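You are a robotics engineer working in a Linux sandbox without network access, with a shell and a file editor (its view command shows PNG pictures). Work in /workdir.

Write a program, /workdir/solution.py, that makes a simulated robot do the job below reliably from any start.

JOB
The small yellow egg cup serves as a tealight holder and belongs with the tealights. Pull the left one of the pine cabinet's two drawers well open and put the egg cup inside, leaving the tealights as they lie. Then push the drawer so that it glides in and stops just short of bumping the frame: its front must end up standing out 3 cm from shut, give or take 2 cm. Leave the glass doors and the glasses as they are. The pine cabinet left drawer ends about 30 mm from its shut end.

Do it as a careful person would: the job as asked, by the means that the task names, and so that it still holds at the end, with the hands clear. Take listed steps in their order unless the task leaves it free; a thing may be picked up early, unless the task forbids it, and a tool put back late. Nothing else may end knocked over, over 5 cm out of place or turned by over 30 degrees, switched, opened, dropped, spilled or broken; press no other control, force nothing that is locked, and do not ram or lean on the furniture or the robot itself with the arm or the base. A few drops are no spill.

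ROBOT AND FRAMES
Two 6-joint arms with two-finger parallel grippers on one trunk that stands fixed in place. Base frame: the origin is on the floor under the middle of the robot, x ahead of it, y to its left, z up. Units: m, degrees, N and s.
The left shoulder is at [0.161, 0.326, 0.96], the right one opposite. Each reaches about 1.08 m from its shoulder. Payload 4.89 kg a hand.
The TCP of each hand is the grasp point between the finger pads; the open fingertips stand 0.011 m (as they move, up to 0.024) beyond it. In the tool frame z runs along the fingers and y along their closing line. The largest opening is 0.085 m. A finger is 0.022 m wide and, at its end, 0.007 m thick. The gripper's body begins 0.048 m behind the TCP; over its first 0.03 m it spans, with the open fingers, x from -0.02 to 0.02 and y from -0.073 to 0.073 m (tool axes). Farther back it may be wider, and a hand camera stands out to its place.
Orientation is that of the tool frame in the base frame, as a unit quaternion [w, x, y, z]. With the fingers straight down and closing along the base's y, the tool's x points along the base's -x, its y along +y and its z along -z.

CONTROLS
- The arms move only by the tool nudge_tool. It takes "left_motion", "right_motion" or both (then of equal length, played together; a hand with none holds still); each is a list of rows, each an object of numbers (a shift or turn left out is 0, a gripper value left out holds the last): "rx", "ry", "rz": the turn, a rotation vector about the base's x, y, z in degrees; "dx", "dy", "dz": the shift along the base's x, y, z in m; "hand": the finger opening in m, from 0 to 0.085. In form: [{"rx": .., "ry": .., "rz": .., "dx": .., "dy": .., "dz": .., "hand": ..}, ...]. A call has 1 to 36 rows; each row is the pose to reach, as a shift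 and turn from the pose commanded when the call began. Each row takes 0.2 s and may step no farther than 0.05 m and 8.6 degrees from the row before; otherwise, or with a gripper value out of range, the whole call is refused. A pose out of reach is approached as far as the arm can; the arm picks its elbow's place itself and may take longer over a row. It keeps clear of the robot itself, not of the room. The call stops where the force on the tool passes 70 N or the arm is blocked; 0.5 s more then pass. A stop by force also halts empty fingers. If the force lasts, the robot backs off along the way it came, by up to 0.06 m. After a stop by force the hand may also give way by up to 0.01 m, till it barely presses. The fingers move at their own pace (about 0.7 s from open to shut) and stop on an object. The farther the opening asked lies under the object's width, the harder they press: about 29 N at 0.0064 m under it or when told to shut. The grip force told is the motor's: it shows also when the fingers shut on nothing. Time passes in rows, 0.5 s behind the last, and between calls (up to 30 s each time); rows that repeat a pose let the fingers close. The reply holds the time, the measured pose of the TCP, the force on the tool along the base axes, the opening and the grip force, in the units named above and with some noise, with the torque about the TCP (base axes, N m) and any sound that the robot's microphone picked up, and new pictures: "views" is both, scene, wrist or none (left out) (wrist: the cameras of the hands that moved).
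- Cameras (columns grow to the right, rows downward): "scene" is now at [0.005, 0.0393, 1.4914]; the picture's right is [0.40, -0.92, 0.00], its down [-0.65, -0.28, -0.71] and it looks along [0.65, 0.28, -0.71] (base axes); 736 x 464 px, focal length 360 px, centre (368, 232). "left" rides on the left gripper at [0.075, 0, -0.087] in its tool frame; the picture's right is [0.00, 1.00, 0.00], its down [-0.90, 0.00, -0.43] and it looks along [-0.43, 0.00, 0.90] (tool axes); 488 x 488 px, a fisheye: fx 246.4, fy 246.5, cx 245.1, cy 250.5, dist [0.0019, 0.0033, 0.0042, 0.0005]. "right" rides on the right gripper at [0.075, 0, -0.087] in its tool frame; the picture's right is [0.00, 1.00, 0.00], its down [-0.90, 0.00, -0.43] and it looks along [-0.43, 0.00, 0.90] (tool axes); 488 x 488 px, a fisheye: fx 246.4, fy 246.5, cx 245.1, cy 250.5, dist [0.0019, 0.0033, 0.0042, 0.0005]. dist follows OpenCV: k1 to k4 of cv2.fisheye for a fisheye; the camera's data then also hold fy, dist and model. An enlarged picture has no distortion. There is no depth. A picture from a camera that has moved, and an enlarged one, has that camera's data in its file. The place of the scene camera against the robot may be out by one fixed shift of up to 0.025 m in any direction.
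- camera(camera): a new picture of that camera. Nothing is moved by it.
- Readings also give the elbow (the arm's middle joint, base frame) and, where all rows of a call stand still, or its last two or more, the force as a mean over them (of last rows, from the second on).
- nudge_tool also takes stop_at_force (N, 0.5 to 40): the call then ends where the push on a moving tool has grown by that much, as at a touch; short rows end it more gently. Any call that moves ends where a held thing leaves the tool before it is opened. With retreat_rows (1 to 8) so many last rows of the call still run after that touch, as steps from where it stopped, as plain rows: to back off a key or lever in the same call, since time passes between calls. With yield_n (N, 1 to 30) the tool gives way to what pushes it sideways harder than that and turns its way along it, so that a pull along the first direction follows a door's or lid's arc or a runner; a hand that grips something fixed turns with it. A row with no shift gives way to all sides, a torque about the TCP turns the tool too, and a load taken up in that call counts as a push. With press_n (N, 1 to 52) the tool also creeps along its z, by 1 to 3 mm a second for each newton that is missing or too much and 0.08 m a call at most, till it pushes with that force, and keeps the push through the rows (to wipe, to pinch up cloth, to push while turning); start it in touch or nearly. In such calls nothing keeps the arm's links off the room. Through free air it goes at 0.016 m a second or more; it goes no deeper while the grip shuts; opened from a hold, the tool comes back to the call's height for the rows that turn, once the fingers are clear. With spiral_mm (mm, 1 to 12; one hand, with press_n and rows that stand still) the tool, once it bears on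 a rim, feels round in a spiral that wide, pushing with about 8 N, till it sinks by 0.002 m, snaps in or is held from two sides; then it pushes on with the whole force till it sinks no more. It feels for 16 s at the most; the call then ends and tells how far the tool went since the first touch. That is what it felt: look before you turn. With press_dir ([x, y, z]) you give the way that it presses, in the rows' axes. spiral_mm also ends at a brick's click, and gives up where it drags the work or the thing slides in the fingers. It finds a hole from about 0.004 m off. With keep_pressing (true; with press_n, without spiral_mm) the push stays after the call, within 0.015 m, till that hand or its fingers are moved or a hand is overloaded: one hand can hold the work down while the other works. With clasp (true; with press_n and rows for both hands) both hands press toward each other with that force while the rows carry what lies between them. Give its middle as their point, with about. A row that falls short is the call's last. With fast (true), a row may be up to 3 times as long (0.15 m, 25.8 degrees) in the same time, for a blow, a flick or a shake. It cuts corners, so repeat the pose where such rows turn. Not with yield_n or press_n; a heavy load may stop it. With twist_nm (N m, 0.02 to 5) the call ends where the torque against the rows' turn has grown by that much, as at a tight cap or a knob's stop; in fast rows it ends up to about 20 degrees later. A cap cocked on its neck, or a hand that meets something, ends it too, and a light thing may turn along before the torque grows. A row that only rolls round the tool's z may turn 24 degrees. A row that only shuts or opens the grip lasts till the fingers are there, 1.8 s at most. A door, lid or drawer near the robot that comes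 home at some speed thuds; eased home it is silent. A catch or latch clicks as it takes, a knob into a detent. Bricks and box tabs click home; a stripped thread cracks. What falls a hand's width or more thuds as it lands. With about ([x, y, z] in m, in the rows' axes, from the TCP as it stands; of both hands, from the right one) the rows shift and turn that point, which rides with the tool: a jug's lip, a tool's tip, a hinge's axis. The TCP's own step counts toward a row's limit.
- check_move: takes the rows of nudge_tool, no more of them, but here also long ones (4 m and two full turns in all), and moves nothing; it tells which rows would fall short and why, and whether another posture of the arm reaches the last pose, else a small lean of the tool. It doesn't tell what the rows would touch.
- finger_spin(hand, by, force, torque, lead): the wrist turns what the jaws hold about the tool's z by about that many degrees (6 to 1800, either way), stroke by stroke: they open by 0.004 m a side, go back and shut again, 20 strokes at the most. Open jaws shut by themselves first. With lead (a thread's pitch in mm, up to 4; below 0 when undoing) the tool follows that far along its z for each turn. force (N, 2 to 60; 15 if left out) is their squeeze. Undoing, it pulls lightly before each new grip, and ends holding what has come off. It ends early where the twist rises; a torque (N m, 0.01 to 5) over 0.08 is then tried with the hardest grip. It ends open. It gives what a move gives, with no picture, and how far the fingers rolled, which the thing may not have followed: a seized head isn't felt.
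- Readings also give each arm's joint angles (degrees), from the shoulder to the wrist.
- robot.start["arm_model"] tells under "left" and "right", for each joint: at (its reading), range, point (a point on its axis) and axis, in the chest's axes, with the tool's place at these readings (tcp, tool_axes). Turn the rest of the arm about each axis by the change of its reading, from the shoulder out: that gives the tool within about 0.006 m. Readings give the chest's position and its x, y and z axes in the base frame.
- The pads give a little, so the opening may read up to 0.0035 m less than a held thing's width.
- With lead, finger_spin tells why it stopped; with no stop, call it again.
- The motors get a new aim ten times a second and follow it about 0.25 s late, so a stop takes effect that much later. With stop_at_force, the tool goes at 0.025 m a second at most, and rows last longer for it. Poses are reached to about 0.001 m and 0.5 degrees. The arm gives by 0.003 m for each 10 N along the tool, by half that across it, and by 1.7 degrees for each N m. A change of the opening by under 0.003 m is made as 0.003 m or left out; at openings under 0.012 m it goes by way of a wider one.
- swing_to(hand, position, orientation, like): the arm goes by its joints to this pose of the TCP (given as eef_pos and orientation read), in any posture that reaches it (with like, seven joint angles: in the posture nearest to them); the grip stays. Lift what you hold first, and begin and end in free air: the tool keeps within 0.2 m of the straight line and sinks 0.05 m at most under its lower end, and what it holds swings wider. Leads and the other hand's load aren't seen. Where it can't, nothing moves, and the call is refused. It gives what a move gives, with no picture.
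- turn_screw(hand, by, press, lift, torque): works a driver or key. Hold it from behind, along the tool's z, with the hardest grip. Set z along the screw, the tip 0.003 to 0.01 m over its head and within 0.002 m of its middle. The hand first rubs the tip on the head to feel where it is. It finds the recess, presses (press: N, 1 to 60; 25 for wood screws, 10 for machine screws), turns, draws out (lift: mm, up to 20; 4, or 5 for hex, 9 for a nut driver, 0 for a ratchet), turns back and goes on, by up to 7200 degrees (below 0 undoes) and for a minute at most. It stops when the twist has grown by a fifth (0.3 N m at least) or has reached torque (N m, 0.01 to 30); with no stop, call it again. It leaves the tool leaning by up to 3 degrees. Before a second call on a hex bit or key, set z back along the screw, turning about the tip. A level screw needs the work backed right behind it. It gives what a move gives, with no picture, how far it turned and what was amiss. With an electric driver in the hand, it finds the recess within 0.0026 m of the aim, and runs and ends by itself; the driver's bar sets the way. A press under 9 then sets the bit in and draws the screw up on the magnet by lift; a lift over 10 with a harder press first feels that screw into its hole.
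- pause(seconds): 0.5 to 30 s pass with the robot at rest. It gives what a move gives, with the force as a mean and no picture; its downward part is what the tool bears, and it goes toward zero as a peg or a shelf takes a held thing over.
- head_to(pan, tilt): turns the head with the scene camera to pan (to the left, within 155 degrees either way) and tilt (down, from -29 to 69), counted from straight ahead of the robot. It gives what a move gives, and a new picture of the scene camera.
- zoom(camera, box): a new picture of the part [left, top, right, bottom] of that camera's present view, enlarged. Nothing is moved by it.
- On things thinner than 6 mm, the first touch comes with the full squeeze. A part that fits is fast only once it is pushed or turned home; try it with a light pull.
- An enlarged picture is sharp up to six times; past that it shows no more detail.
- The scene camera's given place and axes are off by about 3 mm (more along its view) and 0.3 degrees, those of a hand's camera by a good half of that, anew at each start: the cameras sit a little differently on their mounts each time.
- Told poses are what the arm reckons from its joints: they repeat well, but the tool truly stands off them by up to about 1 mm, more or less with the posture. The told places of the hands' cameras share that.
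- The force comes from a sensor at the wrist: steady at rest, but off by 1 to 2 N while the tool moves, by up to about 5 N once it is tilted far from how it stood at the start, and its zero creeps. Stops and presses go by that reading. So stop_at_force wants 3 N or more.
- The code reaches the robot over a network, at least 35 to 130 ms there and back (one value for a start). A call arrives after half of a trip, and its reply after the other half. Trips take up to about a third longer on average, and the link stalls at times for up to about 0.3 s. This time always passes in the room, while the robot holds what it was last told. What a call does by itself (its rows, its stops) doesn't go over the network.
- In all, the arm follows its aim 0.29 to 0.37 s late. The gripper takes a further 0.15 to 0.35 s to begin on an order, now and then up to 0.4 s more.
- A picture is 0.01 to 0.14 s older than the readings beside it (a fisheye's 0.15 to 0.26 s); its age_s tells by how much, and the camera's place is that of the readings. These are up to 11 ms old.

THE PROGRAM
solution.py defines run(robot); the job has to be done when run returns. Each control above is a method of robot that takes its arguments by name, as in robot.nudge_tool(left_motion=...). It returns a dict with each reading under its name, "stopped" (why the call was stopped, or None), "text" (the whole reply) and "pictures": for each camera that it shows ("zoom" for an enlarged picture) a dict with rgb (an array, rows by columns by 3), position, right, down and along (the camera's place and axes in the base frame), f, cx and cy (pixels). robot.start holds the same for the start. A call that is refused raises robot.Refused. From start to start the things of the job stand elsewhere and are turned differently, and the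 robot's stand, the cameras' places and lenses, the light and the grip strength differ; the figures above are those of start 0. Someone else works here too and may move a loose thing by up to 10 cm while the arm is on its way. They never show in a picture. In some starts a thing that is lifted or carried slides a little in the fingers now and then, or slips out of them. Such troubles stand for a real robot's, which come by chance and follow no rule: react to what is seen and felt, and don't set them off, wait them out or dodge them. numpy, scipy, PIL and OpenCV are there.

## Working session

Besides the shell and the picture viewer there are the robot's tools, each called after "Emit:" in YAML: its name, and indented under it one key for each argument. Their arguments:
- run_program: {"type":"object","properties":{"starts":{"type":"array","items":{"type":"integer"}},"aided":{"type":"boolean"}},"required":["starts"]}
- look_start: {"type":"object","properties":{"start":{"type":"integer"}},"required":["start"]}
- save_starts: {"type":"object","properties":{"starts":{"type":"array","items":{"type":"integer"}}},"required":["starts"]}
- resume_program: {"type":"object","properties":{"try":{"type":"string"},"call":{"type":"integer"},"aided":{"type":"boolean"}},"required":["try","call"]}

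Start 0 reads:
time_s: 0.0
left_eef_pos: [0.3451, 0.5275, 1.254]
left_orientation: [0.0, 0.0, 1.0, 0.0]
left_wrist_force: [0.0, 0.0, 0.0]
left_wrist_torque: [0.0, 0.0, 0.0]
left_grip_width: 0.0851
left_grasp_force: 0.0
left_joint angles: [-46.8, -26.1, 0.0, 92.9, 66.8, 90.0, -46.8]
left_elbow: [-0.063, 0.2789, 1.342]
right_eef_pos: [0.3814, 0.0701, 1.1907]
right_orientation: [-0.001, 0.0, 1.0, -0.001]
right_wrist_force: [0.0, 0.0, 0.0]
right_wrist_torque: [0.0, 0.0, 0.0]
right_grip_width: 0.0851
right_grasp_force: 0.0
right_joint angles: [43.5, 11.3, 0.0, 70.5, 81.7, 90.0, 43.6]
right_elbow: [0.1158, -0.358, 1.3771]
chest position: [-0.0001, 0.0, 0.96]
chest axes: [[1.0, 0.0, 0.0], [0.0, 1.0, 0.0], [0.0, 0.0, 1.0]]
head pan, tilt: [23.4, 45.0]
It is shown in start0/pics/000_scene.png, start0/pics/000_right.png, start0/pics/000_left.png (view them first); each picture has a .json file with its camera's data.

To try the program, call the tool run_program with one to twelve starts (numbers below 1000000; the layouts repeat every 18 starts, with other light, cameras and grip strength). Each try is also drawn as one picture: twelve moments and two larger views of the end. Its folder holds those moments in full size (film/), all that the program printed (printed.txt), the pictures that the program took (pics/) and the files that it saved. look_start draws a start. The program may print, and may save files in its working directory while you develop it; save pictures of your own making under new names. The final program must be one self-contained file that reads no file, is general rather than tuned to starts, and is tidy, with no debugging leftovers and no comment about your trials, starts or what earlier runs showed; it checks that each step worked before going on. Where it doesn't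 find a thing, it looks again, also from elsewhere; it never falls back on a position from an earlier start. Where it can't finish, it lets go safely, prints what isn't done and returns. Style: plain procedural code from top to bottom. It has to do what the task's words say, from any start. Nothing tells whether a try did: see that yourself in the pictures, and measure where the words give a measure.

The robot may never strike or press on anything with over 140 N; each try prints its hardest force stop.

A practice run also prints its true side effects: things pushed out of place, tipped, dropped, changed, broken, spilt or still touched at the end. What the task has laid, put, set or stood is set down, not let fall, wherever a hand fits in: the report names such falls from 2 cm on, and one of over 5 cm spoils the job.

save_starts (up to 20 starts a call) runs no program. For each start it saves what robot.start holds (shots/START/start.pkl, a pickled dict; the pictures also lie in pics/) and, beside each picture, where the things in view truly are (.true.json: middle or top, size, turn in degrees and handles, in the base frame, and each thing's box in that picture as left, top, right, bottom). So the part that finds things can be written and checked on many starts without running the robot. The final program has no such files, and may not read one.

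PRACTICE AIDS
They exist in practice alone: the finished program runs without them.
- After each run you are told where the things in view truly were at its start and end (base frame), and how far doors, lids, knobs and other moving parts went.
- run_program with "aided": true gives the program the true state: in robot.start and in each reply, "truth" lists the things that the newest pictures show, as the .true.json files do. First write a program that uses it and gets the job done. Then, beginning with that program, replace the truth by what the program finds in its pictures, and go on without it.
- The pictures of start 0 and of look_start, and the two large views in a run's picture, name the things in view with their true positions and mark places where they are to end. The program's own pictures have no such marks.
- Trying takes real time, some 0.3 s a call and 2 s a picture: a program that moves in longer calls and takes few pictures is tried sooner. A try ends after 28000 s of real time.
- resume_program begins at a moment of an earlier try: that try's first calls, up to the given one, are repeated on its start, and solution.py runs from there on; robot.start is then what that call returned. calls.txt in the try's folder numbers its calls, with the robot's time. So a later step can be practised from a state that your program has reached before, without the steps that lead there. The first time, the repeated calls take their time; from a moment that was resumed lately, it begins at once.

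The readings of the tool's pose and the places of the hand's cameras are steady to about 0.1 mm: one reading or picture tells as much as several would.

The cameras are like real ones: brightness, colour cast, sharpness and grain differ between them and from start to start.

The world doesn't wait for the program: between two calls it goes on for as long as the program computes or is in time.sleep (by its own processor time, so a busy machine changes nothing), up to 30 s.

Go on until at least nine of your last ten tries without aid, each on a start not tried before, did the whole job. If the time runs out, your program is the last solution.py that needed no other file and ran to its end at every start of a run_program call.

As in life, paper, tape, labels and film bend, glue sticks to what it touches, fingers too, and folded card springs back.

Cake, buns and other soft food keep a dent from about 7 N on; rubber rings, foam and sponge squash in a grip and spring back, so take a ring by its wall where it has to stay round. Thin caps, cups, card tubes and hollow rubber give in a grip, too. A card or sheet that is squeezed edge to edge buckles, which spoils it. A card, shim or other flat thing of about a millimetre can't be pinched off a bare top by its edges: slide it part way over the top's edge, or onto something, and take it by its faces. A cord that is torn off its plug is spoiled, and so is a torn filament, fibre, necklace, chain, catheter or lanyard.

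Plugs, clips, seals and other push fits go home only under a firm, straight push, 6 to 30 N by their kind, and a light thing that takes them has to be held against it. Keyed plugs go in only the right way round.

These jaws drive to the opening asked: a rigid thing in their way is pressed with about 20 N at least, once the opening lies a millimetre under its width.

```bash
cd /workdir; ls -laR . | head -50; cat start0/pics/*.json; python3 -c "import cv2, scipy, numpy, PIL; print(cv2.__version__, scipy.__version__, numpy.__version__, PIL.__version__)"; nproc; free -g
```

```text
.:
total 16
drwxr-xr-x  4 agent agent 4096 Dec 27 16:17 .
drwxr-xr-x 22 root  root  4096 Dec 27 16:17 ..
drwxr-xr-x  2 agent agent 4096 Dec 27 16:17 pics
drwxr-xr-x  3 agent agent 4096 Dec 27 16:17 start0

./pics:
total 8
drwxr-xr-x 2 agent agent 4096 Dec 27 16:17 .
drwxr-xr-x 4 agent agent 4096 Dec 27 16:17 ..

./start0:
total 12
drwxr-xr-x 3 agent agent 4096 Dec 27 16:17 .
drwxr-xr-x 4 agent agent 4096 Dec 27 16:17 ..
drwxr-xr-x 2 agent agent 4096 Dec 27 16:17 pics

./start0/pics:
total 1132
drwxr-xr-x 2 agent agent   4096 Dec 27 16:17 .
drwxr-xr-x 3 agent agent   4096 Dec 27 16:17 ..
-rw-r--r-- 1 agent agent    270 Jan  1  1970 000_left.json
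-rw-r--r-- 1 agent agent 306650 Jan  1  1970 000_left.png
-rw-r--r-- 1 agent agent    271 Jan  1  1970 000_right.json
-rw-r--r-- 1 agent agent 316813 Jan  1  1970 000_right.png
-rw-r--r-- 1 agent agent    197 Jan  1  1970 000_scene.json
-rw-r--r-- 1 agent agent 510632 Jan  1  1970 000_scene.png
{"position": [0.2698, 0.5274, 1.3408], "right": [-0.0011, 1.0, -0.0014], "down": [0.9033, 0.0015, 0.429], "along": [0.429, -0.0008, -0.9033], "f": 246.4, "cx": 245.1, "cy": 250.5, "fy": 246.5, "dist": [0.0019, 0.0033, 0.0042, 0.0005], "model": "fisheye", "age_s": 0.184}{"position": [0.3075, 0.0697, 1.279], "right": [-0.0004, 1.0, -0.0019], "down": [0.9037, 0.0012, 0.4283], "along": [0.4283, -0.0015, -0.9037], "f": 246.4, "cx": 245.1, "cy": 250.5, "fy": 246.5, "dist": [0.0019, 0.0033, 0.0042, 0.0005], "model": "fisheye", "age_s": 0.189}{"position": [0.005, 0.0393, 1.4914], "right": [0.3969, -0.9179, 0.0], "down": [-0.6486, -0.2804, -0.7076], "along": [0.6495, 0.2808, -0.7066], "f": 360.2, "cx": 368.0, "cy": 232.0, "age_s": 0.076}4.12.0 1.16.1 2.3.5 12.3.0
2
               total        used        free      shared  buff/cache   available
Mem:               3           0           3           0           0           3
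Swap:              0           0           0
```

View /workdir/start0/pics/000_scene.png

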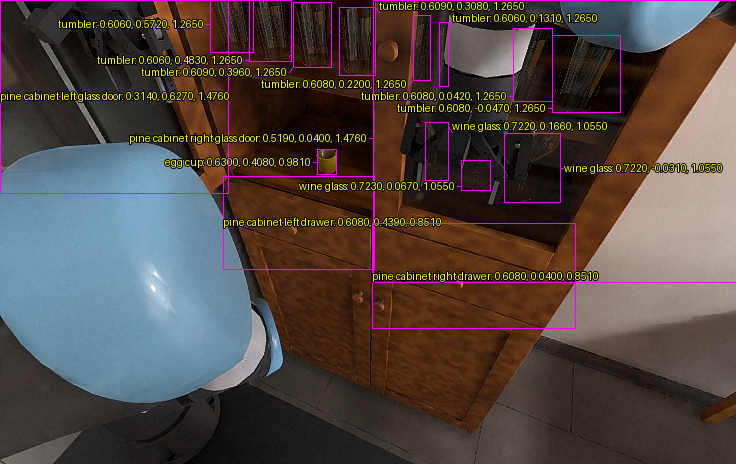

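View /workdir/start0/pics/000_right.png

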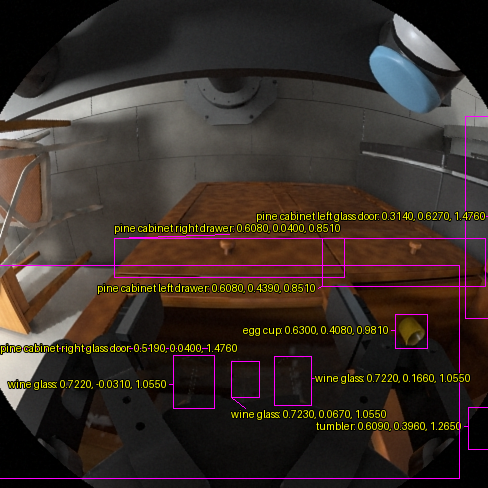

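View /workdir/start0/pics/000_left.png

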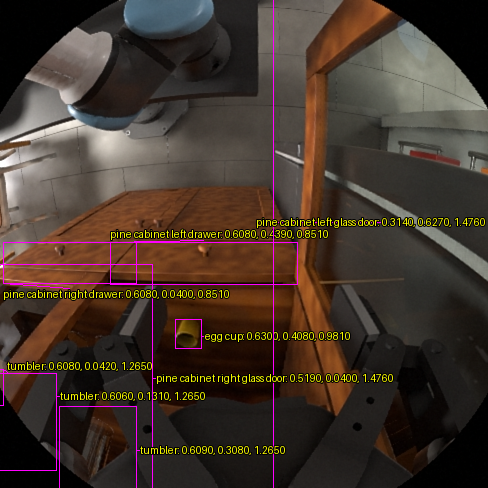

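Emit:
save_starts:
  starts: [0,1,2,3,4,5,6,7,8,9,10,11,12,13,14,15,16,17]

```text
shots/0: start.pkl, pics/000_scene.true.json, pics/000_right.true.json, pics/000_left.true.json
shots/1: start.pkl, pics/000_scene.true.json, pics/000_right.true.json, pics/000_left.true.json
shots/2: start.pkl, pics/000_scene.true.json, pics/000_right.true.json, pics/000_left.true.json
shots/3: start.pkl, pics/000_scene.true.json, pics/000_right.true.json, pics/000_left.true.json
shots/4: start.pkl, pics/000_scene.true.json, pics/000_right.true.json, pics/000_left.true.json
shots/5: start.pkl, pics/000_scene.true.json, pics/000_right.true.json, pics/000_left.true.json
shots/6: start.pkl, pics/000_scene.true.json, pics/000_right.true.json, pics/000_left.true.json
shots/7: start.pkl, pics/000_scene.true.json, pics/000_right.true.json, pics/000_left.true.json
shots/8: start.pkl, pics/000_scene.true.json, pics/000_right.true.json, pics/000_left.true.json
shots/9: start.pkl, pics/000_scene.true.json, pics/000_right.true.json, pics/000_left.true.json
shots/10: start.pkl, pics/000_scene.true.json, pics/000_right.true.json, pics/000_left.true.json
shots/11: start.pkl, pics/000_scene.true.json, pics/000_right.true.json, pics/000_left.true.json
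shots/12: start.pkl, pics/000_scene.true.json, pics/000_right.true.json, pics/000_left.true.json
shots/13: start.pkl, pics/000_scene.true.json, pics/000_right.true.json, pics/000_left.true.json
shots/14: start.pkl, pics/000_scene.true.json, pics/000_right.true.json, pics/000_left.true.json
shots/15: start.pkl, pics/000_scene.true.json, pics/000_right.true.json, pics/000_left.true.json
shots/16: start.pkl, pics/000_scene.true.json, pics/000_right.true.json, pics/000_left.true.json
shots/17: start.pkl, pics/000_scene.true.json, pics/000_right.true.json, pics/000_left.true.json
```

```bash
cd /workdir; ls -R shots/0; cat shots/0/pics/000_scene.true.json; echo; python3 -c "
import pickle
s=pickle.load(open('shots/0/start.pkl','rb'))
for k,v in s.items():
    if k=='pictures':
        for c,p in v.items(): print(c,{a:(b if a!='rgb' else b.shape) for a,b in p.items()})
    else: print(k,':',v)
"
```

```text
shots/0:
pics
start.pkl

shots/0/pics:
000_left.json
000_left.png
000_left.true.json
000_right.json
000_right.png
000_right.true.json
000_scene.json
000_scene.png
000_scene.true.json
{"time_s": 0.0, "things": [{"name": "pine cabinet left drawer", "centre": [0.608, 0.439, 0.851], "handles": [[0.488, 0.44, 0.868]], "moves": "slides", "axis": [-1.0, 0.0, 0.0], "now": 0.0, "shut_open": [0.0, 0.215], "box": [223, 176, 374, 269]}, {"name": "egg cup", "centre": [0.63, 0.408, 0.981], "size": [0.046, 0.046, 0.042], "yaw": 66.0, "tilt": 0, "foot_top_z": [0.96, 1.002], "box": [317, 149, 336, 174]}, {"name": "tumbler", "centre": [0.608, 0.042, 1.265], "size": [0.064, 0.061, 0.09], "yaw": -97.0, "tilt": 0, "foot_top_z": [1.22, 1.31], "box": [513, 28, 552, 101]}, {"name": "tumbler", "centre": [0.606, 0.131, 1.265], "size": [0.064, 0.061, 0.09], "yaw": -87.0, "tilt": 0, "foot_top_z": [1.22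, 1.31], "box": [439, 22, 448, 86]}, {"name": "pine cabinet left glass door", "centre": [0.314, 0.627, 1.476], "handles": [[0.144, 0.658, 1.3]], "moves": "turns", "axis": [0.0, 0.0, -1.0], "pivot": [0.51, 0.636, 0.0], "now": 90.0, "shut_open": [0.0, 92.0], "box": [0, 0, 228, 193]}, {"name": "tumbler", "centre": [0.608, -0.047, 1.265], "size": [0.064, 0.061, 0.09], "yaw": -85.0, "tilt": 0, "foot_top_z": [1.22, 1.31], "box": [552, 35, 620, 112]}, {"name": "tumbler", "centre": [0.606, 0.572, 1.265], "size": [0.064, 0.061, 0.09], "yaw": -105.0, "tilt": 0, "foot_top_z": [1.22, 1.31], "box": [210, 0, 253, 52]}, {"name": "tumbler", "centre": [0.606, 0.483, 1.265], "size": [0.064, 0.061, 0.09], "yaw": -94.0, "tilt": 0, "foot_top_z": [1.22, 1.31], "box": [249, 0, 291, 61]}, {"name": "tumbler", "centre": [0.608, 0.22, 1.265], "size": [0.064, 0.061, 0.09], "yaw": -105.0, "tilt": 0, "foot_top_z": [1.22, 1.31], "box": [413, 15, 430, 80]}, {"name": "tumbler", "centre": [0.609, 0.396, 1.265], "size": [0.064, 0.061, 0.09], "yaw": -70.0, "tilt": 0, "foot_top_z": [1.22, 1.31], "box": [293, 2, 331, 67]}, {"name": "pine cabinet right glass door", "centre": [0.519, 0.04, 1.476], "handles": [[0.488, 0.21, 1.3]], "moves": "turns", "axis": [0.0, 0.0, 1.0], "pivot": [0.51, -0.156, 0.0], "now": 0.0, "shut_open": [0.0, 92.0], "box": [373, 0, 736, 282]}, {"name": "tumbler", "centre": [0.609, 0.308, 1.265], "size": [0.064, 0.061, 0.09], "yaw": -88.0, "tilt": 0, "foot_top_z": [1.22, 1.31], "box": [339, 7, 375, 75]}, {"name": "wine glass", "centre": [0.723, 0.067, 1.055], "size": [0.074, 0.074, 0.19], "yaw": -88.0, "tilt": 0, "foot_top_z": [0.96, 1.15], "box": [461, 160, 490, 190]}, {"name": "wine glass", "centre": [0.722, 0.166, 1.055], "size": [0.074, 0.074, 0.19], "yaw": -86.0, "tilt": 0, "foot_top_z":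 [0.96, 1.15], "box": [425, 122, 448, 180]}, {"name": "wine glass", "centre": [0.722, -0.031, 1.055], "size": [0.074, 0.074, 0.19], "yaw": -84.0, "tilt": 0, "foot_top_z": [0.96, 1.15], "box": [504, 133, 560, 202]}, {"name": "pine cabinet right drawer", "centre": [0.608, 0.04, 0.851], "handles": [[0.488, 0.04, 0.868]], "moves": "slides", "axis": [-1.0, 0.0, 0.0], "now": 0.0, "shut_open": [0.0, 0.215], "box": [372, 223, 575, 328]}]}
stopped : None
text : time_s: 0.0
left_eef_pos: [0.3451, 0.5275, 1.254]
left_orientation: [0.0, 0.0, 1.0, 0.0]
left_wrist_force: [0.0, 0.0, 0.0]
left_wrist_torque: [0.0, 0.0, 0.0]
left_grip_width: 0.0851
left_grasp_force: 0.0
left_joint angles: [-46.8, -26.1, 0.0, 92.9, 66.8, 90.0, -46.8]
left_elbow: [-0.063, 0.2789, 1.342]
right_eef_pos: [0.3814, 0.0701, 1.1907]
right_orientation: [-0.001, 0.0, 1.0, -0.001]
right_wrist_force: [0.0, 0.0, 0.0]
right_wrist_torque: [0.0, 0.0, 0.0]
right_grip_width: 0.0851
right_grasp_force: 0.0
right_joint angles: [43.5, 11.3, 0.0, 70.5, 81.7, 90.0, 43.6]
right_elbow: [0.1158, -0.358, 1.3771]
chest position: [-0.0001, 0.0, 0.96]
chest axes: [[1.0, 0.0, 0.0], [0.0, 1.0, 0.0], [0.0, 0.0, 1.0]]
head pan, tilt: [23.4, 45.0]
time_s : 0.0
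left_eef_pos : [0.3451, 0.5275, 1.254]
left_orientation : [0.0, 0.0, 1.0, 0.0]
left_wrist_force : [0.0, 0.0, 0.0]
left_wrist_torque : [0.0, 0.0, 0.0]
left_grip_width : 0.0851
left_grasp_force : 0.0
left_joint angles : [-46.8, -26.1, 0.0, 92.9, 66.8, 90.0, -46.8]
left_elbow : [-0.063, 0.2789, 1.342]
right_eef_pos : [0.3814, 0.0701, 1.1907]
right_orientation : [-0.001, 0.0, 1.0, -0.001]
right_wrist_force : [0.0, 0.0, 0.0]
right_wrist_torque : [0.0, 0.0, 0.0]
right_grip_width : 0.0851
right_grasp_force : 0.0
right_joint angles : [43.5, 11.3, 0.0, 70.5, 81.7, 90.0, 43.6]
right_elbow : [0.1158, -0.358, 1.3771]
chest position : [-0.0001, 0.0, 0.96]
chest axes : [[1.0, 0.0, 0.0], [0.0, 1.0, 0.0], [0.0, 0.0, 1.0]]
head pan, tilt : [23.4, 45.0]
scene {'position': array([0.005 , 0.0393, 1.4914]), 'right': array([ 0.3969, -0.9179,  0.    ]), 'down': array([-0.6486, -0.2804, -0.7076]), 'along': array([ 0.6495,  0.2808, -0.7066]), 'f': 360.2, 'cx': 368.0, 'cy': 232.0, 'age_s': 0.076, 'rgb': (464, 736, 3)}
right {'position': array([0.3075, 0.0697, 1.279 ]), 'right': array([-4.0e-04,  1.0e+00, -1.9e-03]), 'down': array([0.9037, 0.0012, 0.4283]), 'along': array([ 0.4283, -0.0015, -0.9037]), 'f': 246.4, 'cx': 245.1, 'cy': 250.5, 'fy': 246.5, 'dist': array([0.0019, 0.0033, 0.0042, 0.0005]), 'model': 'fisheye', 'age_s': 0.189, 'rgb': (488, 488, 3)}
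left {'position': array([0.2698, 0.5274, 1.3408]), 'right': array([-0.0011,  1.    , -0.0014]), 'down': array([0.9033, 0.0015, 0.429 ]), 'along': array([ 4.290e-01, -8.000e-04, -9.033e-01]), 'f': 246.4, 'cx': 245.1, 'cy': 250.5, 'fy': 246.5, 'dist': array([0.0019, 0.0033, 0.0042, 0.0005]), 'model': 'fisheye', 'age_s': 0.184, 'rgb': (488, 488, 3)}
arm_model : {'left': {'at': [-46.8, -26.07, 0.0, 92.9, 66.78, 90.0, -46.77], 'range': [[-170.0, 170.0], [-95.0, 112.0], [0.0, 0.0], [2.0, 164.0], [-66.0, 273.0], [-170.0, 170.0], [-175.0, 175.0]], 'point': [[0.06, 0.42, 0.0], [0.1606, 0.3255, 0.0], [0.1606, 0.3255, 0.0], [-0.0627, 0.2791, 0.3818], [0.184, 0.5418, 0.536], [0.2765, 0.4548, 0.536], [0.3449, 0.5277, 0.4359]], 'axis': [[0.0, 0.0, -1.0], [-0.729, 0.6846, 0.0], [0.0, 0.0, 0.0], [-0.729, 0.6846, 0.0], [0.729, -0.6846, 0.0], [0.6846, 0.729, -0.0009], [0.0006, 0.0007, 1.0]], 'slides': [False, False, False, False, False, False, False], 'tcp': [0.3449, 0.5276, 0.2939], 'tool_axes': [[-1.0, -0.0005, 0.0006], [-0.0005, 1.0, -0.0007], [-0.0006, -0.0007, -1.0]]}, 'right': {'at': [43.54, 11.29, 0.0, 70.45, 81.65, 89.99, 43.56], 'range': [[-170.0, 170.0], [-95.0, 112.0], [0.0, 0.0], [2.0, 164.0], [-66.0, 273.0], [-170.0, 170.0], [-175.0, 175.0]], 'point': [[0.06, -0.42, 0.0], [-0.0351, -0.32, 0.0], [-0.0351, -0.32, 0.0], [0.1155, -0.3576, 0.4168], [0.3968, -0.0904, 0.473], [0.3093, 0.0017, 0.473], [0.3816, 0.0705, 0.3729]], 'axis': [[0.0, 0.0, 1.0], [-0.6888, 0.7249, 0.0], [0.0, 0.0, 0.0], [-0.6888, 0.7249, 0.0], [0.6888, -0.7249, 0.0], [-0.7249, -0.6888, 0.0017], [-0.0014, -0.001, -1.0]], 'slides': [False, False, False, False, False, False, False], 'tcp': [0.3814, 0.0703, 0.2308], 'tool_axes': [[-1.0, 0.0004, 0.0014], [0.0004, 1.0, -0.001], [-0.0014, -0.001, -1.0]]}}
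```

```bash
cd /workdir; cat > summ.py <<'E'
import pickle, json, numpy as np
from PIL import Image
for i in range(18):
    s=pickle.load(open(f'shots/{i}/start.pkl','rb'))
    th={}
    for c in ['scene','left','right']:
        for t in json.load(open(f'shots/{i}/pics/000_{c}.true.json'))['things']:
            th.setdefault(t['name']+('' if 'glass' not in t['name'] and 'tumbler' not in t['name'] or 'door' in t['name'] else str(t['centre'])),t)
    print('---',i,'L',s['left_eef_pos'],s['left_orientation'],s['left_joint angles'],'R',s['right_eef_pos'],s['right_orientation'],'head',s['head pan, tilt'],'chest',s['chest position'])
    for n,t in th.items():
        if 'tumbler' in n or 'wine' in n: continue
        print('   ',n,t['centre'],t.get('handles'),t.get('axis'),t.get('now'),t.get('shut_open'),t.get('size'),t.get('foot_top_z'), t.get('pivot'))
    print('    wine',[t['centre'] for n,t in th.items() if 'wine' in n])
for c,name in [('scene','m_scene'),('left','m_left'),('right','m_right')]:
    ims=[pickle.load(open(f'shots/{i}/start.pkl','rb'))['pictures'][c]['rgb'] for i in range(18)]
    for k in range(3):
        sub=ims[k*6:k*6+6]
        if c=='scene':
            M=np.vstack([np.hstack(sub[j*2:j*2+2]) for j in range(3)])
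        else:
            M=np.vstack([np.hstack(sub[j*3:j*3+3]) for j in range(2)])
        Image.fromarray(M).save(f'pics/{name}{k}.png')
E
python3 summ.py
```

```text
--- 0 L [0.3451, 0.5275, 1.254] [0.0, 0.0, 1.0, 0.0] [-46.8, -26.1, 0.0, 92.9, 66.8, 90.0, -46.8] R [0.3814, 0.0701, 1.1907] [-0.001, 0.0, 1.0, -0.001] head [23.4, 45.0] chest [-0.0001, 0.0, 0.96]
    pine cabinet left drawer [0.608, 0.439, 0.851] [[0.488, 0.44, 0.868]] [-1.0, 0.0, 0.0] 0.0 [0.0, 0.215] None None None
    egg cup [0.63, 0.408, 0.981] None None None None [0.046, 0.046, 0.042] [0.96, 1.002] None
    pine cabinet left glass door [0.314, 0.627, 1.476] [[0.144, 0.658, 1.3]] [0.0, 0.0, -1.0] 90.0 [0.0, 92.0] None None [0.51, 0.636, 0.0]
    pine cabinet right glass door [0.519, 0.04, 1.476] [[0.488, 0.21, 1.3]] [0.0, 0.0, 1.0] 0.0 [0.0, 92.0] None None [0.51, -0.156, 0.0]
    pine cabinet right drawer [0.608, 0.04, 0.851] [[0.488, 0.04, 0.868]] [-1.0, 0.0, 0.0] 0.0 [0.0, 0.215] None None None
    wine [[0.723, 0.067, 1.055], [0.722, 0.166, 1.055], [0.722, -0.031, 1.055]]
--- 1 L [0.5088, 0.2362, 1.2173] [0.001, -0.001, 1.0, 0.001] [6.3, -2.6, 0.0, 81.6, 79.2, 90.1, 6.4] R [0.344, -0.1797, 1.2189] [0.0, 0.001, 1.0, 0.0] head [1.1, 35.1] chest [0.0, -0.0001, 0.96]
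    pine cabinet left drawer [0.811, -0.119, 0.851] [[0.727, -0.034, 0.868]] [-0.71, 0.71, 0.0] 0.0 [0.0, 0.215] None None None
    egg cup [0.824, -0.141, 0.981] None None None None [0.046, 0.046, 0.042] [0.96, 1.002] None
    pine cabinet right glass door [0.466, -0.339, 1.476] [[0.564, -0.197, 1.3]] [0.0, 0.0, 1.0] 0.0 [0.0, 92.0] None None [0.321, -0.471, 0.0]
    pine cabinet left glass door [0.737, 0.222, 1.476] [[0.638, 0.363, 1.3]] [0.0, 0.0, -1.0] 90.0 [0.0, 92.0] None None [0.881, 0.089, 0.0]
    coffee cup [0.541, -0.386, 1.523] None None None None [0.103, 0.065, 0.065] [1.49, 1.555] None
    wine [[0.588, -0.423, 1.055], [0.518, -0.491, 1.055], [0.658, -0.352, 1.055]]
--- 2 L [0.5219, 0.2046, 1.1873] [0.0, 0.0, 1.0, 0.0] [9.8, 0.3, 0.0, 83.2, 83.5, 90.0, 9.8] R [0.3593, -0.1467, 1.2006] [0.0, 0.0, 1.0, 0.0] head [2.3, 50.7] chest [0.0001, 0.0, 0.96]
    pine cabinet left drawer [0.811, -0.119, 0.851] [[0.727, -0.034, 0.868]] [-0.71, 0.71, 0.0] 0.0 [0.0, 0.215] None None None
    egg cup [0.844, -0.218, 0.981] None None None None [0.046, 0.046, 0.042] [0.96, 1.002] None
    pine cabinet right glass door [0.466, -0.339, 1.476] [[0.564, -0.197, 1.3]] [0.0, 0.0, 1.0] 0.0 [0.0, 92.0] None None [0.321, -0.471, 0.0]
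    pine cabinet left glass door [0.737, 0.222, 1.476] [[0.638, 0.363, 1.3]] [0.0, 0.0, -1.0] 90.0 [0.0, 92.0] None None [0.881, 0.089, 0.0]
    wine [[0.528, -0.362, 1.055], [0.597, -0.291, 1.055], [0.457, -0.431, 1.055]]
--- 3 L [0.5324, 0.1755, 1.1838] [0.001, 0.0, 1.0, 0.0] [12.8, 3.3, 0.0, 80.6, 84.0, 90.0, 12.8] R [0.4047, -0.2469, 1.1626] [0.002, 0.0, 1.0, 0.001] head [-15.4, 32.8] chest [0.0001, -0.0, 0.9601]
    pine cabinet left drawer [0.846, -0.154, 0.851] [[0.762, -0.069, 0.868]] [-0.71, 0.71, 0.0] 0.0 [0.0, 0.215] None None None
    egg cup [0.867, -0.161, 0.981] None None None None [0.046, 0.046, 0.042] [0.96, 1.002] None
    pine cabinet right glass door [0.501, -0.374, 1.476] [[0.6, -0.232, 1.3]] [0.0, 0.0, 1.0] 0.0 [0.0, 92.0] None None [0.357, -0.506, 0.0]
    pine cabinet left glass door [0.772, 0.186, 1.476] [[0.673, 0.328, 1.3]] [0.0, 0.0, -1.0] 90.0 [0.0, 92.0] None None [0.916, 0.054, 0.0]
    pine cabinet right drawer [0.564, -0.437, 0.851] [[0.48, -0.352, 0.868]] [-0.71, 0.71, 0.0] 0.0 [0.0, 0.215] None None None
    coffee cup [0.576, -0.421, 1.523] None None None None [0.103, 0.065, 0.065] [1.49, 1.555] None
    wine [[0.555, -0.389, 1.055], [0.485, -0.458, 1.055], [0.625, -0.319, 1.055]]
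--- 4 L [0.439, 0.1791, 1.2366] [0.0, 0.0, 1.0, 0.0] [15.1, -6.9, 0.0, 82.6, 75.7, 90.0, 15.1] R [0.4349, -0.1892, 1.2266] [0.001, -0.001, 1.0, 0.001] head [-7.4, 38.6] chest [0.0001, -0.0001, 0.9599]
    pine cabinet left drawer [0.882, -0.119, 0.851] [[0.798, -0.034, 0.868]] [-0.71, 0.71, 0.0] 0.0 [0.0, 0.215] None None None
    egg cup [0.857, -0.097, 0.981] None None None None [0.046, 0.046, 0.042] [0.96, 1.002] NoneTraceback (most recent call last):
  File "/workdir/summ.py", line 12, in <module>
    print('   ',n,t['centre'],t.get('handles'),t.get('axis'),t.get('now'),t.get('shut_open'),t.get('size'),t.get('foot_top_z'), t.get('pivot'))
                  ~^^^^^^^^^^
KeyError: 'centre'
```

```bash
cd /workdir; sed -i "s/print('   ',n,t\['centre'\]/print('   ',n,t.get('centre',t)/" summ.py; sed -i "s/str(t\['centre'\])/str(t.get('centre'))/" summ.py; python3 summ.py | tail -n +26 | sed 's/None//g'
```

```text
    pine cabinet right drawer [0.564, -0.437, 0.851] [[0.48, -0.352, 0.868]] [-0.71, 0.71, 0.0] 0.0 [0.0, 0.215]   
    coffee cup [0.576, -0.421, 1.523]     [0.103, 0.065, 0.065] [1.49, 1.555] 
    wine [[0.555, -0.389, 1.055], [0.485, -0.458, 1.055], [0.625, -0.319, 1.055]]
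--- 4 L [0.439, 0.1791, 1.2366] [0.0, 0.0, 1.0, 0.0] [15.1, -6.9, 0.0, 82.6, 75.7, 90.0, 15.1] R [0.4349, -0.1892, 1.2266] [0.001, -0.001, 1.0, 0.001] head [-7.4, 38.6] chest [0.0001, -0.0001, 0.9599]
    pine cabinet left drawer [0.882, -0.119, 0.851] [[0.798, -0.034, 0.868]] [-0.71, 0.71, 0.0] 0.0 [0.0, 0.215]   
    egg cup [0.857, -0.097, 0.981]     [0.046, 0.046, 0.042] [0.96, 1.002] 
    pine cabinet left drawer inside {'name': 'pine cabinet left drawer inside', 'top': [0.927, -0.165, 0.817], 'size': [0.309, 0.257], 'yaw': -135.0}     [0.309, 0.257]  
    pine cabinet right glass door [0.536, -0.338, 1.476] [[0.635, -0.196, 1.3]] [0.0, 0.0, 1.0] 0.0 [0.0, 92.0]   [0.392, -0.471, 0.0]
    pine cabinet left glass door [0.807, 0.222, 1.476] [[0.708, 0.364, 1.3]] [0.0, 0.0, -1.0] 90.0 [0.0, 92.0]   [0.952, 0.089, 0.0]
    wine [[0.651, -0.357, 1.055], [0.581, -0.425, 1.055], [0.721, -0.286, 1.055]]
--- 5 L [0.4606, 0.1125, 1.1916] [0.0, 0.0, 1.0, -0.001] [22.1, -0.4, 0.0, 83.2, 82.9, 89.9, 22.1] R [0.3909, -0.27, 1.276] [0.001, 0.001, 1.0, 0.0] head [-24.9, 40.7] chest [-0.0, 0.0, 0.9601]
    pine cabinet left drawer [0.846, -0.154, 0.851] [[0.762, -0.069, 0.868]] [-0.71, 0.71, 0.0] 0.0 [0.0, 0.215]   
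    egg cup [0.815, -0.172, 0.981]     [0.046, 0.046, 0.042] [0.96, 1.002] 
    pine cabinet left drawer inside {'name': 'pine cabinet left drawer inside', 'top': [0.892, -0.2, 0.817], 'size': [0.309, 0.257], 'yaw': -135.0}     [0.309, 0.257]  
    pine cabinet right glass door [0.501, -0.374, 1.476] [[0.6, -0.232, 1.3]] [0.0, 0.0, 1.0] 0.0 [0.0, 92.0]   [0.357, -0.506, 0.0]
    pine cabinet left glass door [0.772, 0.186, 1.476] [[0.673, 0.328, 1.3]] [0.0, 0.0, -1.0] 90.0 [0.0, 92.0]   [0.916, 0.054, 0.0]
    wine [[0.608, -0.442, 1.055], [0.538, -0.511, 1.055], [0.678, -0.372, 1.055]]
--- 6 L [0.523, 0.2018, 1.184] [-0.001, -0.001, 1.0, 0.0] [10.0, 0.6, 0.0, 83.4, 83.9, 89.9, 10.1] R [0.3729, -0.1087, 1.1852] [0.0, 0.0, 1.0, 0.0] head [2.5, 35.8] chest [-0.0001, 0.0001, 0.9601]
    pine cabinet left drawer [0.811, -0.048, 0.851] [[0.727, 0.037, 0.868]] [-0.71, 0.71, 0.0] 0.0 [0.0, 0.215]   
    egg cup [0.8, -0.021, 0.981]     [0.046, 0.046, 0.042] [0.96, 1.002] 
    pine cabinet right glass door [0.466, -0.268, 1.476] [[0.564, -0.126, 1.3]] [0.0, 0.0, 1.0] 0.0 [0.0, 92.0]   [0.321, -0.4, 0.0]
    pine cabinet left glass door [0.737, 0.292, 1.476] [[0.638, 0.434, 1.3]] [0.0, 0.0, -1.0] 90.0 [0.0, 92.0]   [0.881, 0.16, 0.0]
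    pine cabinet right drawer [0.529, -0.331, 0.851] [[0.444, -0.246, 0.868]] [-0.71, 0.71, 0.0] 0.0 [0.0, 0.215]   
    wine [[0.588, -0.279, 1.055], [0.517, -0.349, 1.055], [0.656, -0.209, 1.055]]
--- 7 L [0.4554, 0.1315, 1.1919] [0.0, 0.0, 1.0, 0.0] [20.2, -2.4, 0.0, 85.2, 82.8, 90.0, 20.2] R [0.4233, -0.2123, 1.2241] [0.001, 0.0, 1.0, 0.002] head [-13.3, 39.5] chest [0.0002, 0.0002, 0.96]
    pine cabinet left drawer [0.882, -0.119, 0.851] [[0.798, -0.034, 0.868]] [-0.71, 0.71, 0.0] 0.0 [0.0, 0.215]   
    egg cup [0.883, -0.082, 0.981]     [0.046, 0.046, 0.042] [0.96, 1.002] 
    pine cabinet right glass door [0.536, -0.338, 1.476] [[0.635, -0.196, 1.3]] [0.0, 0.0, 1.0] 0.0 [0.0, 92.0]   [0.392, -0.471, 0.0]
    wine [[0.651, -0.415, 1.055], [0.581, -0.483, 1.055], [0.721, -0.344, 1.055]]
--- 8 L [0.4972, 0.522, 1.2031] [0.0, 0.0, 1.0, 0.0] [-30.5, -7.9, 0.0, 88.5, 80.6, 90.0, -30.5] R [0.3874, 0.0241, 1.2093] [0.0, 0.0, 1.0, 0.0] head [47.3, 38.4] chest [-0.0001, 0.0001, 0.9603]
    pine cabinet left drawer [0.658, 0.489, 0.851] [[0.538, 0.49, 0.868]] [-1.0, 0.0, 0.0] 0.0 [0.0, 0.215]   
    egg cup [0.632, 0.46, 0.981]     [0.046, 0.046, 0.042] [0.96, 1.002] 
    pine cabinet left drawer inside {'name': 'pine cabinet left drawer inside', 'top': [0.722, 0.488, 0.817], 'size': [0.309, 0.257], 'yaw': -90.0}     [0.309, 0.257]  
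    pine cabinet right glass door [0.569, 0.09, 1.476] [[0.538, 0.26, 1.3]] [0.0, 0.0, 1.0] 0.0 [0.0, 92.0]   [0.56, -0.106, 0.0]
    pine cabinet left glass door [0.364, 0.677, 1.476] [[0.194, 0.708, 1.3]] [0.0, 0.0, -1.0] 90.0 [0.0, 92.0]   [0.56, 0.686, 0.0]
    tealight [0.628, 0.497, 0.825]     [0.038, 0.038, 0.016] [0.817, 0.833] 
    wine []
--- 9 L [0.5575, 0.2468, 1.164] [0.0, 0.0, 1.0, 0.0] [4.5, 2.4, 0.0, 84.4, 86.9, 90.0, 4.5] R [0.3391, -0.19, 1.2253] [0.0, 0.001, 1.0, 0.002] head [-22.0, 41.9] chest [0.0001, 0.0001, 0.9598]
    pine cabinet left drawer [0.811, -0.119, 0.851] [[0.727, -0.034, 0.868]] [-0.71, 0.71, 0.0] 0.0 [0.0, 0.215]   
    egg cup [0.892, -0.188, 0.981]     [0.046, 0.046, 0.042] [0.96, 1.002] 
    pine cabinet right glass door [0.466, -0.338, 1.476] [[0.564, -0.196, 1.3]] [0.0, 0.0, 1.0] 0.0 [0.0, 92.0]   [0.321, -0.471, 0.0]
    pine cabinet left glass door [0.736, 0.222, 1.476] [[0.638, 0.364, 1.3]] [0.0, 0.0, -1.0] 90.0 [0.0, 92.0]   [0.881, 0.089, 0.0]
    wine [[0.591, -0.425, 1.055], [0.521, -0.494, 1.055], [0.661, -0.355, 1.055]]
--- 10 L [0.3732, 0.1053, 1.2533] [0.0, 0.0, 1.0, 0.0] [27.6, -7.0, 0.0, 80.2, 73.1, 90.0, 27.6] R [0.3544, -0.1577, 1.2442] [0.0, 0.0, 1.0, 0.0] head [-13.4, 29.0] chest [-0.0001, 0.0, 0.9601]
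    pine cabinet left drawer [0.811, -0.119, 0.851] [[0.727, -0.034, 0.868]] [-0.71, 0.71, 0.0] 0.0 [0.0, 0.215]   
    egg cup [0.894, -0.204, 0.981]     [0.046, 0.046, 0.042] [0.96, 1.002] 
    pine cabinet left drawer inside {'name': 'pine cabinet left drawer inside', 'top': [0.856, -0.165, 0.817], 'size': [0.309, 0.257], 'yaw': -135.0}     [0.309, 0.257]  
    pine cabinet right glass door [0.466, -0.339, 1.476] [[0.564, -0.197, 1.3]] [0.0, 0.0, 1.0] 0.0 [0.0, 92.0]   [0.321, -0.471, 0.0]
    coffee cup [0.541, -0.386, 1.523]     [0.103, 0.065, 0.065] [1.49, 1.555] 
    pine cabinet left glass door [0.737, 0.222, 1.476] [[0.638, 0.363, 1.3]] [0.0, 0.0, -1.0] 90.0 [0.0, 92.0]   [0.881, 0.089, 0.0]
    wine [[0.607, -0.442, 1.055], [0.677, -0.371, 1.055], [0.537, -0.511, 1.055]]
--- 11 L [0.3547, 0.1595, 1.2832] [0.001, -0.001, 1.0, 0.0] [21.6, -12.6, 0.0, 80.0, 67.5, 90.0, 21.7] R [0.3685, -0.1206, 1.2523] [0.001, -0.001, 1.0, 0.0] head [-18.7, 33.7] chest [0.0001, -0.0, 0.9602]
    pine cabinet left drawer [0.846, -0.084, 0.851] [[0.762, 0.001, 0.868]] [-0.71, 0.71, 0.0] 0.0 [0.0, 0.215]   
    egg cup [0.846, -0.021, 0.981]     [0.046, 0.046, 0.042] [0.96, 1.002] 
    pine cabinet right glass door [0.501, -0.303, 1.476] [[0.6, -0.161, 1.3]] [0.0, 0.0, 1.0] 0.0 [0.0, 92.0]   [0.356, -0.436, 0.0]
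    wine []
--- 12 L [0.4246, 0.2118, 1.2435] [0.0, -0.001, 1.0, 0.0] [11.1, -10.7, 0.0, 84.7, 74.0, 90.0, 11.2] R [0.3471, -0.1741, 1.1639] [-0.001, -0.001, 1.0, 0.001] head [3.0, 42.8] chest [0.0001, -0.0002, 0.96]
    pine cabinet left drawer [0.846, -0.083, 0.851] [[0.762, 0.002, 0.868]] [-0.71, 0.71, 0.0] 0.0 [0.0, 0.215]   
    egg cup [0.834, -0.107, 0.981]     [0.046, 0.046, 0.042] [0.96, 1.002] 
    pine cabinet right glass door [0.501, -0.303, 1.476] [[0.6, -0.161, 1.3]] [0.0, 0.0, 1.0] 0.0 [0.0, 92.0]   [0.357, -0.435, 0.0]
    pine cabinet left glass door [0.772, 0.257, 1.476] [[0.673, 0.399, 1.3]] [0.0, 0.0, -1.0] 90.0 [0.0, 92.0]   [0.916, 0.125, 0.0]
    pine cabinet right drawer [0.564, -0.366, 0.851] [[0.48, -0.281, 0.868]] [-0.71, 0.71, 0.0] 0.0 [0.0, 0.215]   
    wine [[0.589, -0.491, 1.055], [0.659, -0.423, 1.055], [0.728, -0.352, 1.055]]
--- 13 L [0.4992, 0.2568, 1.1687] [-0.001, -0.003, 1.0, -0.002] [3.7, -5.7, 0.0, 91.6, 85.9, 89.8, 4.0] R [0.3661, -0.1276, 1.2089] [0.0, -0.001, 1.0, 0.0] head [-15.6, 41.5] chest [0.0001, 0.0, 0.9601]
    pine cabinet left drawer [0.846, -0.084, 0.851] [[0.762, 0.001, 0.868]] [-0.71, 0.71, 0.0] 0.0 [0.0, 0.215]   
    egg cup [0.828, -0.117, 0.981]     [0.046, 0.046, 0.042] [0.96, 1.002] 
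    pine cabinet right glass door [0.501, -0.303, 1.476] [[0.6, -0.161, 1.3]] [0.0, 0.0, 1.0] 0.0 [0.0, 92.0]   [0.356, -0.436, 0.0]
    pine cabinet left glass door [0.772, 0.257, 1.476] [[0.673, 0.399, 1.3]] [0.0, 0.0, -1.0] 90.0 [0.0, 92.0]   [0.916, 0.124, 0.0]
    wine []
--- 14 L [0.3841, 0.493, 1.2386] [0.0, 0.0, 1.0, -0.001] [-36.5, -23.0, 0.0, 93.7, 70.7, 90.0, -36.5] R [0.3866, 0.0366, 1.249] [0.0, 0.001, 1.0, 0.001] head [29.7, 48.5] chest [-0.0003, 0.0, 0.96]
    pine cabinet left drawer [0.608, 0.489, 0.851] [[0.488, 0.49, 0.868]] [-1.0, 0.0, 0.0] 0.0 [0.0, 0.215]   
    egg cup [0.647, 0.531, 0.981]     [0.046, 0.046, 0.042] [0.96, 1.002] 
    pine cabinet right glass door [0.519, 0.09, 1.476] [[0.488, 0.26, 1.3]] [0.0, 0.0, 1.0] 0.0 [0.0, 92.0]   [0.51, -0.106, 0.0]
    pine cabinet left glass door [0.314, 0.677, 1.476] [[0.144, 0.708, 1.3]] [0.0, 0.0, -1.0] 90.0 [0.0, 92.0]   [0.51, 0.686, 0.0]
    wine [[0.663, 0.019, 1.055], [0.663, 0.117, 1.055], [0.662, 0.216, 1.055]]
--- 15 L [0.3716, 0.1117, 1.2671] [0.0, 0.001, 1.0, -0.001] [26.9, -7.2, 0.0, 78.3, 71.1, 89.9, 26.7] R [0.3452, -0.1771, 1.2091] [0.0, 0.0, 1.0, 0.0] head [3.2, 44.2] chest [-0.0001, -0.0, 0.9601]
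    pine cabinet left drawer [0.811, -0.119, 0.851] [[0.727, -0.034, 0.868]] [-0.71, 0.71, 0.0] 0.0 [0.0, 0.215]   
    egg cup [0.779, -0.12, 0.981]     [0.046, 0.046, 0.042] [0.96, 1.002] 
    pine cabinet left drawer inside {'name': 'pine cabinet left drawer inside', 'top': [0.856, -0.165, 0.817], 'size': [0.309, 0.257], 'yaw': -135.0}     [0.309, 0.257]  
    pine cabinet right glass door [0.466, -0.339, 1.476] [[0.564, -0.197, 1.3]] [0.0, 0.0, 1.0] 0.0 [0.0, 92.0]   [0.321, -0.471, 0.0]
    pine cabinet left glass door [0.737, 0.222, 1.476] [[0.638, 0.363, 1.3]] [0.0, 0.0, -1.0] 90.0 [0.0, 92.0]   [0.881, 0.089, 0.0]
    wine [[0.574, -0.363, 1.055], [0.503, -0.433, 1.055], [0.643, -0.293, 1.055]]
--- 16 L [0.3786, 0.0854, 1.242] [0.0, -0.001, 1.0, 0.0] [29.5, -4.9, 0.0, 80.0, 75.1, 90.0, 29.6] R [0.3166, -0.2246, 1.2818] [0.0, 0.0, 1.0, 0.001] head [-8.1, 37.1] chest [0.0001, -0.0, 0.9598]
    pine cabinet left drawer [0.776, -0.154, 0.851] [[0.692, -0.069, 0.868]] [-0.71, 0.71, 0.0] 0.0 [0.0, 0.215]   
    egg cup [0.753, -0.174, 0.981]     [0.046, 0.046, 0.042] [0.96, 1.002] 
    pine cabinet right glass door [0.43, -0.374, 1.476] [[0.529, -0.232, 1.3]] [0.0, 0.0, 1.0] 0.0 [0.0, 92.0]   [0.286, -0.506, 0.0]
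    pine cabinet left glass door [0.701, 0.186, 1.476] [[0.602, 0.328, 1.3]] [0.0, 0.0, -1.0] 90.0 [0.0, 92.0]   [0.846, 0.054, 0.0]
    wine [[0.54, -0.397, 1.055], [0.47, -0.467, 1.055], [0.609, -0.327, 1.055]]
--- 17 L [0.4423, 0.1712, 1.2153] [0.001, 0.001, 1.0, 0.0] [16.0, -6.6, 0.0, 85.6, 79.0, 90.0, 15.9] R [0.3402, -0.187, 1.2433] [0.0, 0.0, 1.0, 0.0] head [-21.3, 38.9] chest [0.0002, -0.0001, 0.9601]
    pine cabinet left drawer [0.811, -0.119, 0.851] [[0.727, -0.034, 0.868]] [-0.71, 0.71, 0.0] 0.0 [0.0, 0.215]   
    egg cup [0.832, -0.146, 0.981]     [0.046, 0.046, 0.042] [0.96, 1.002] 
    pine cabinet right glass door [0.466, -0.339, 1.476] [[0.564, -0.197, 1.3]] [0.0, 0.0, 1.0] 0.0 [0.0, 92.0]   [0.321, -0.471, 0.0]
    pine cabinet left glass door [0.737, 0.222, 1.476] [[0.638, 0.363, 1.3]] [0.0, 0.0, -1.0] 90.0 [0.0, 92.0]   [0.881, 0.089, 0.0]
    wine [[0.585, -0.42, 1.055], [0.515, -0.489, 1.055], [0.655, -0.349, 1.055]]
```

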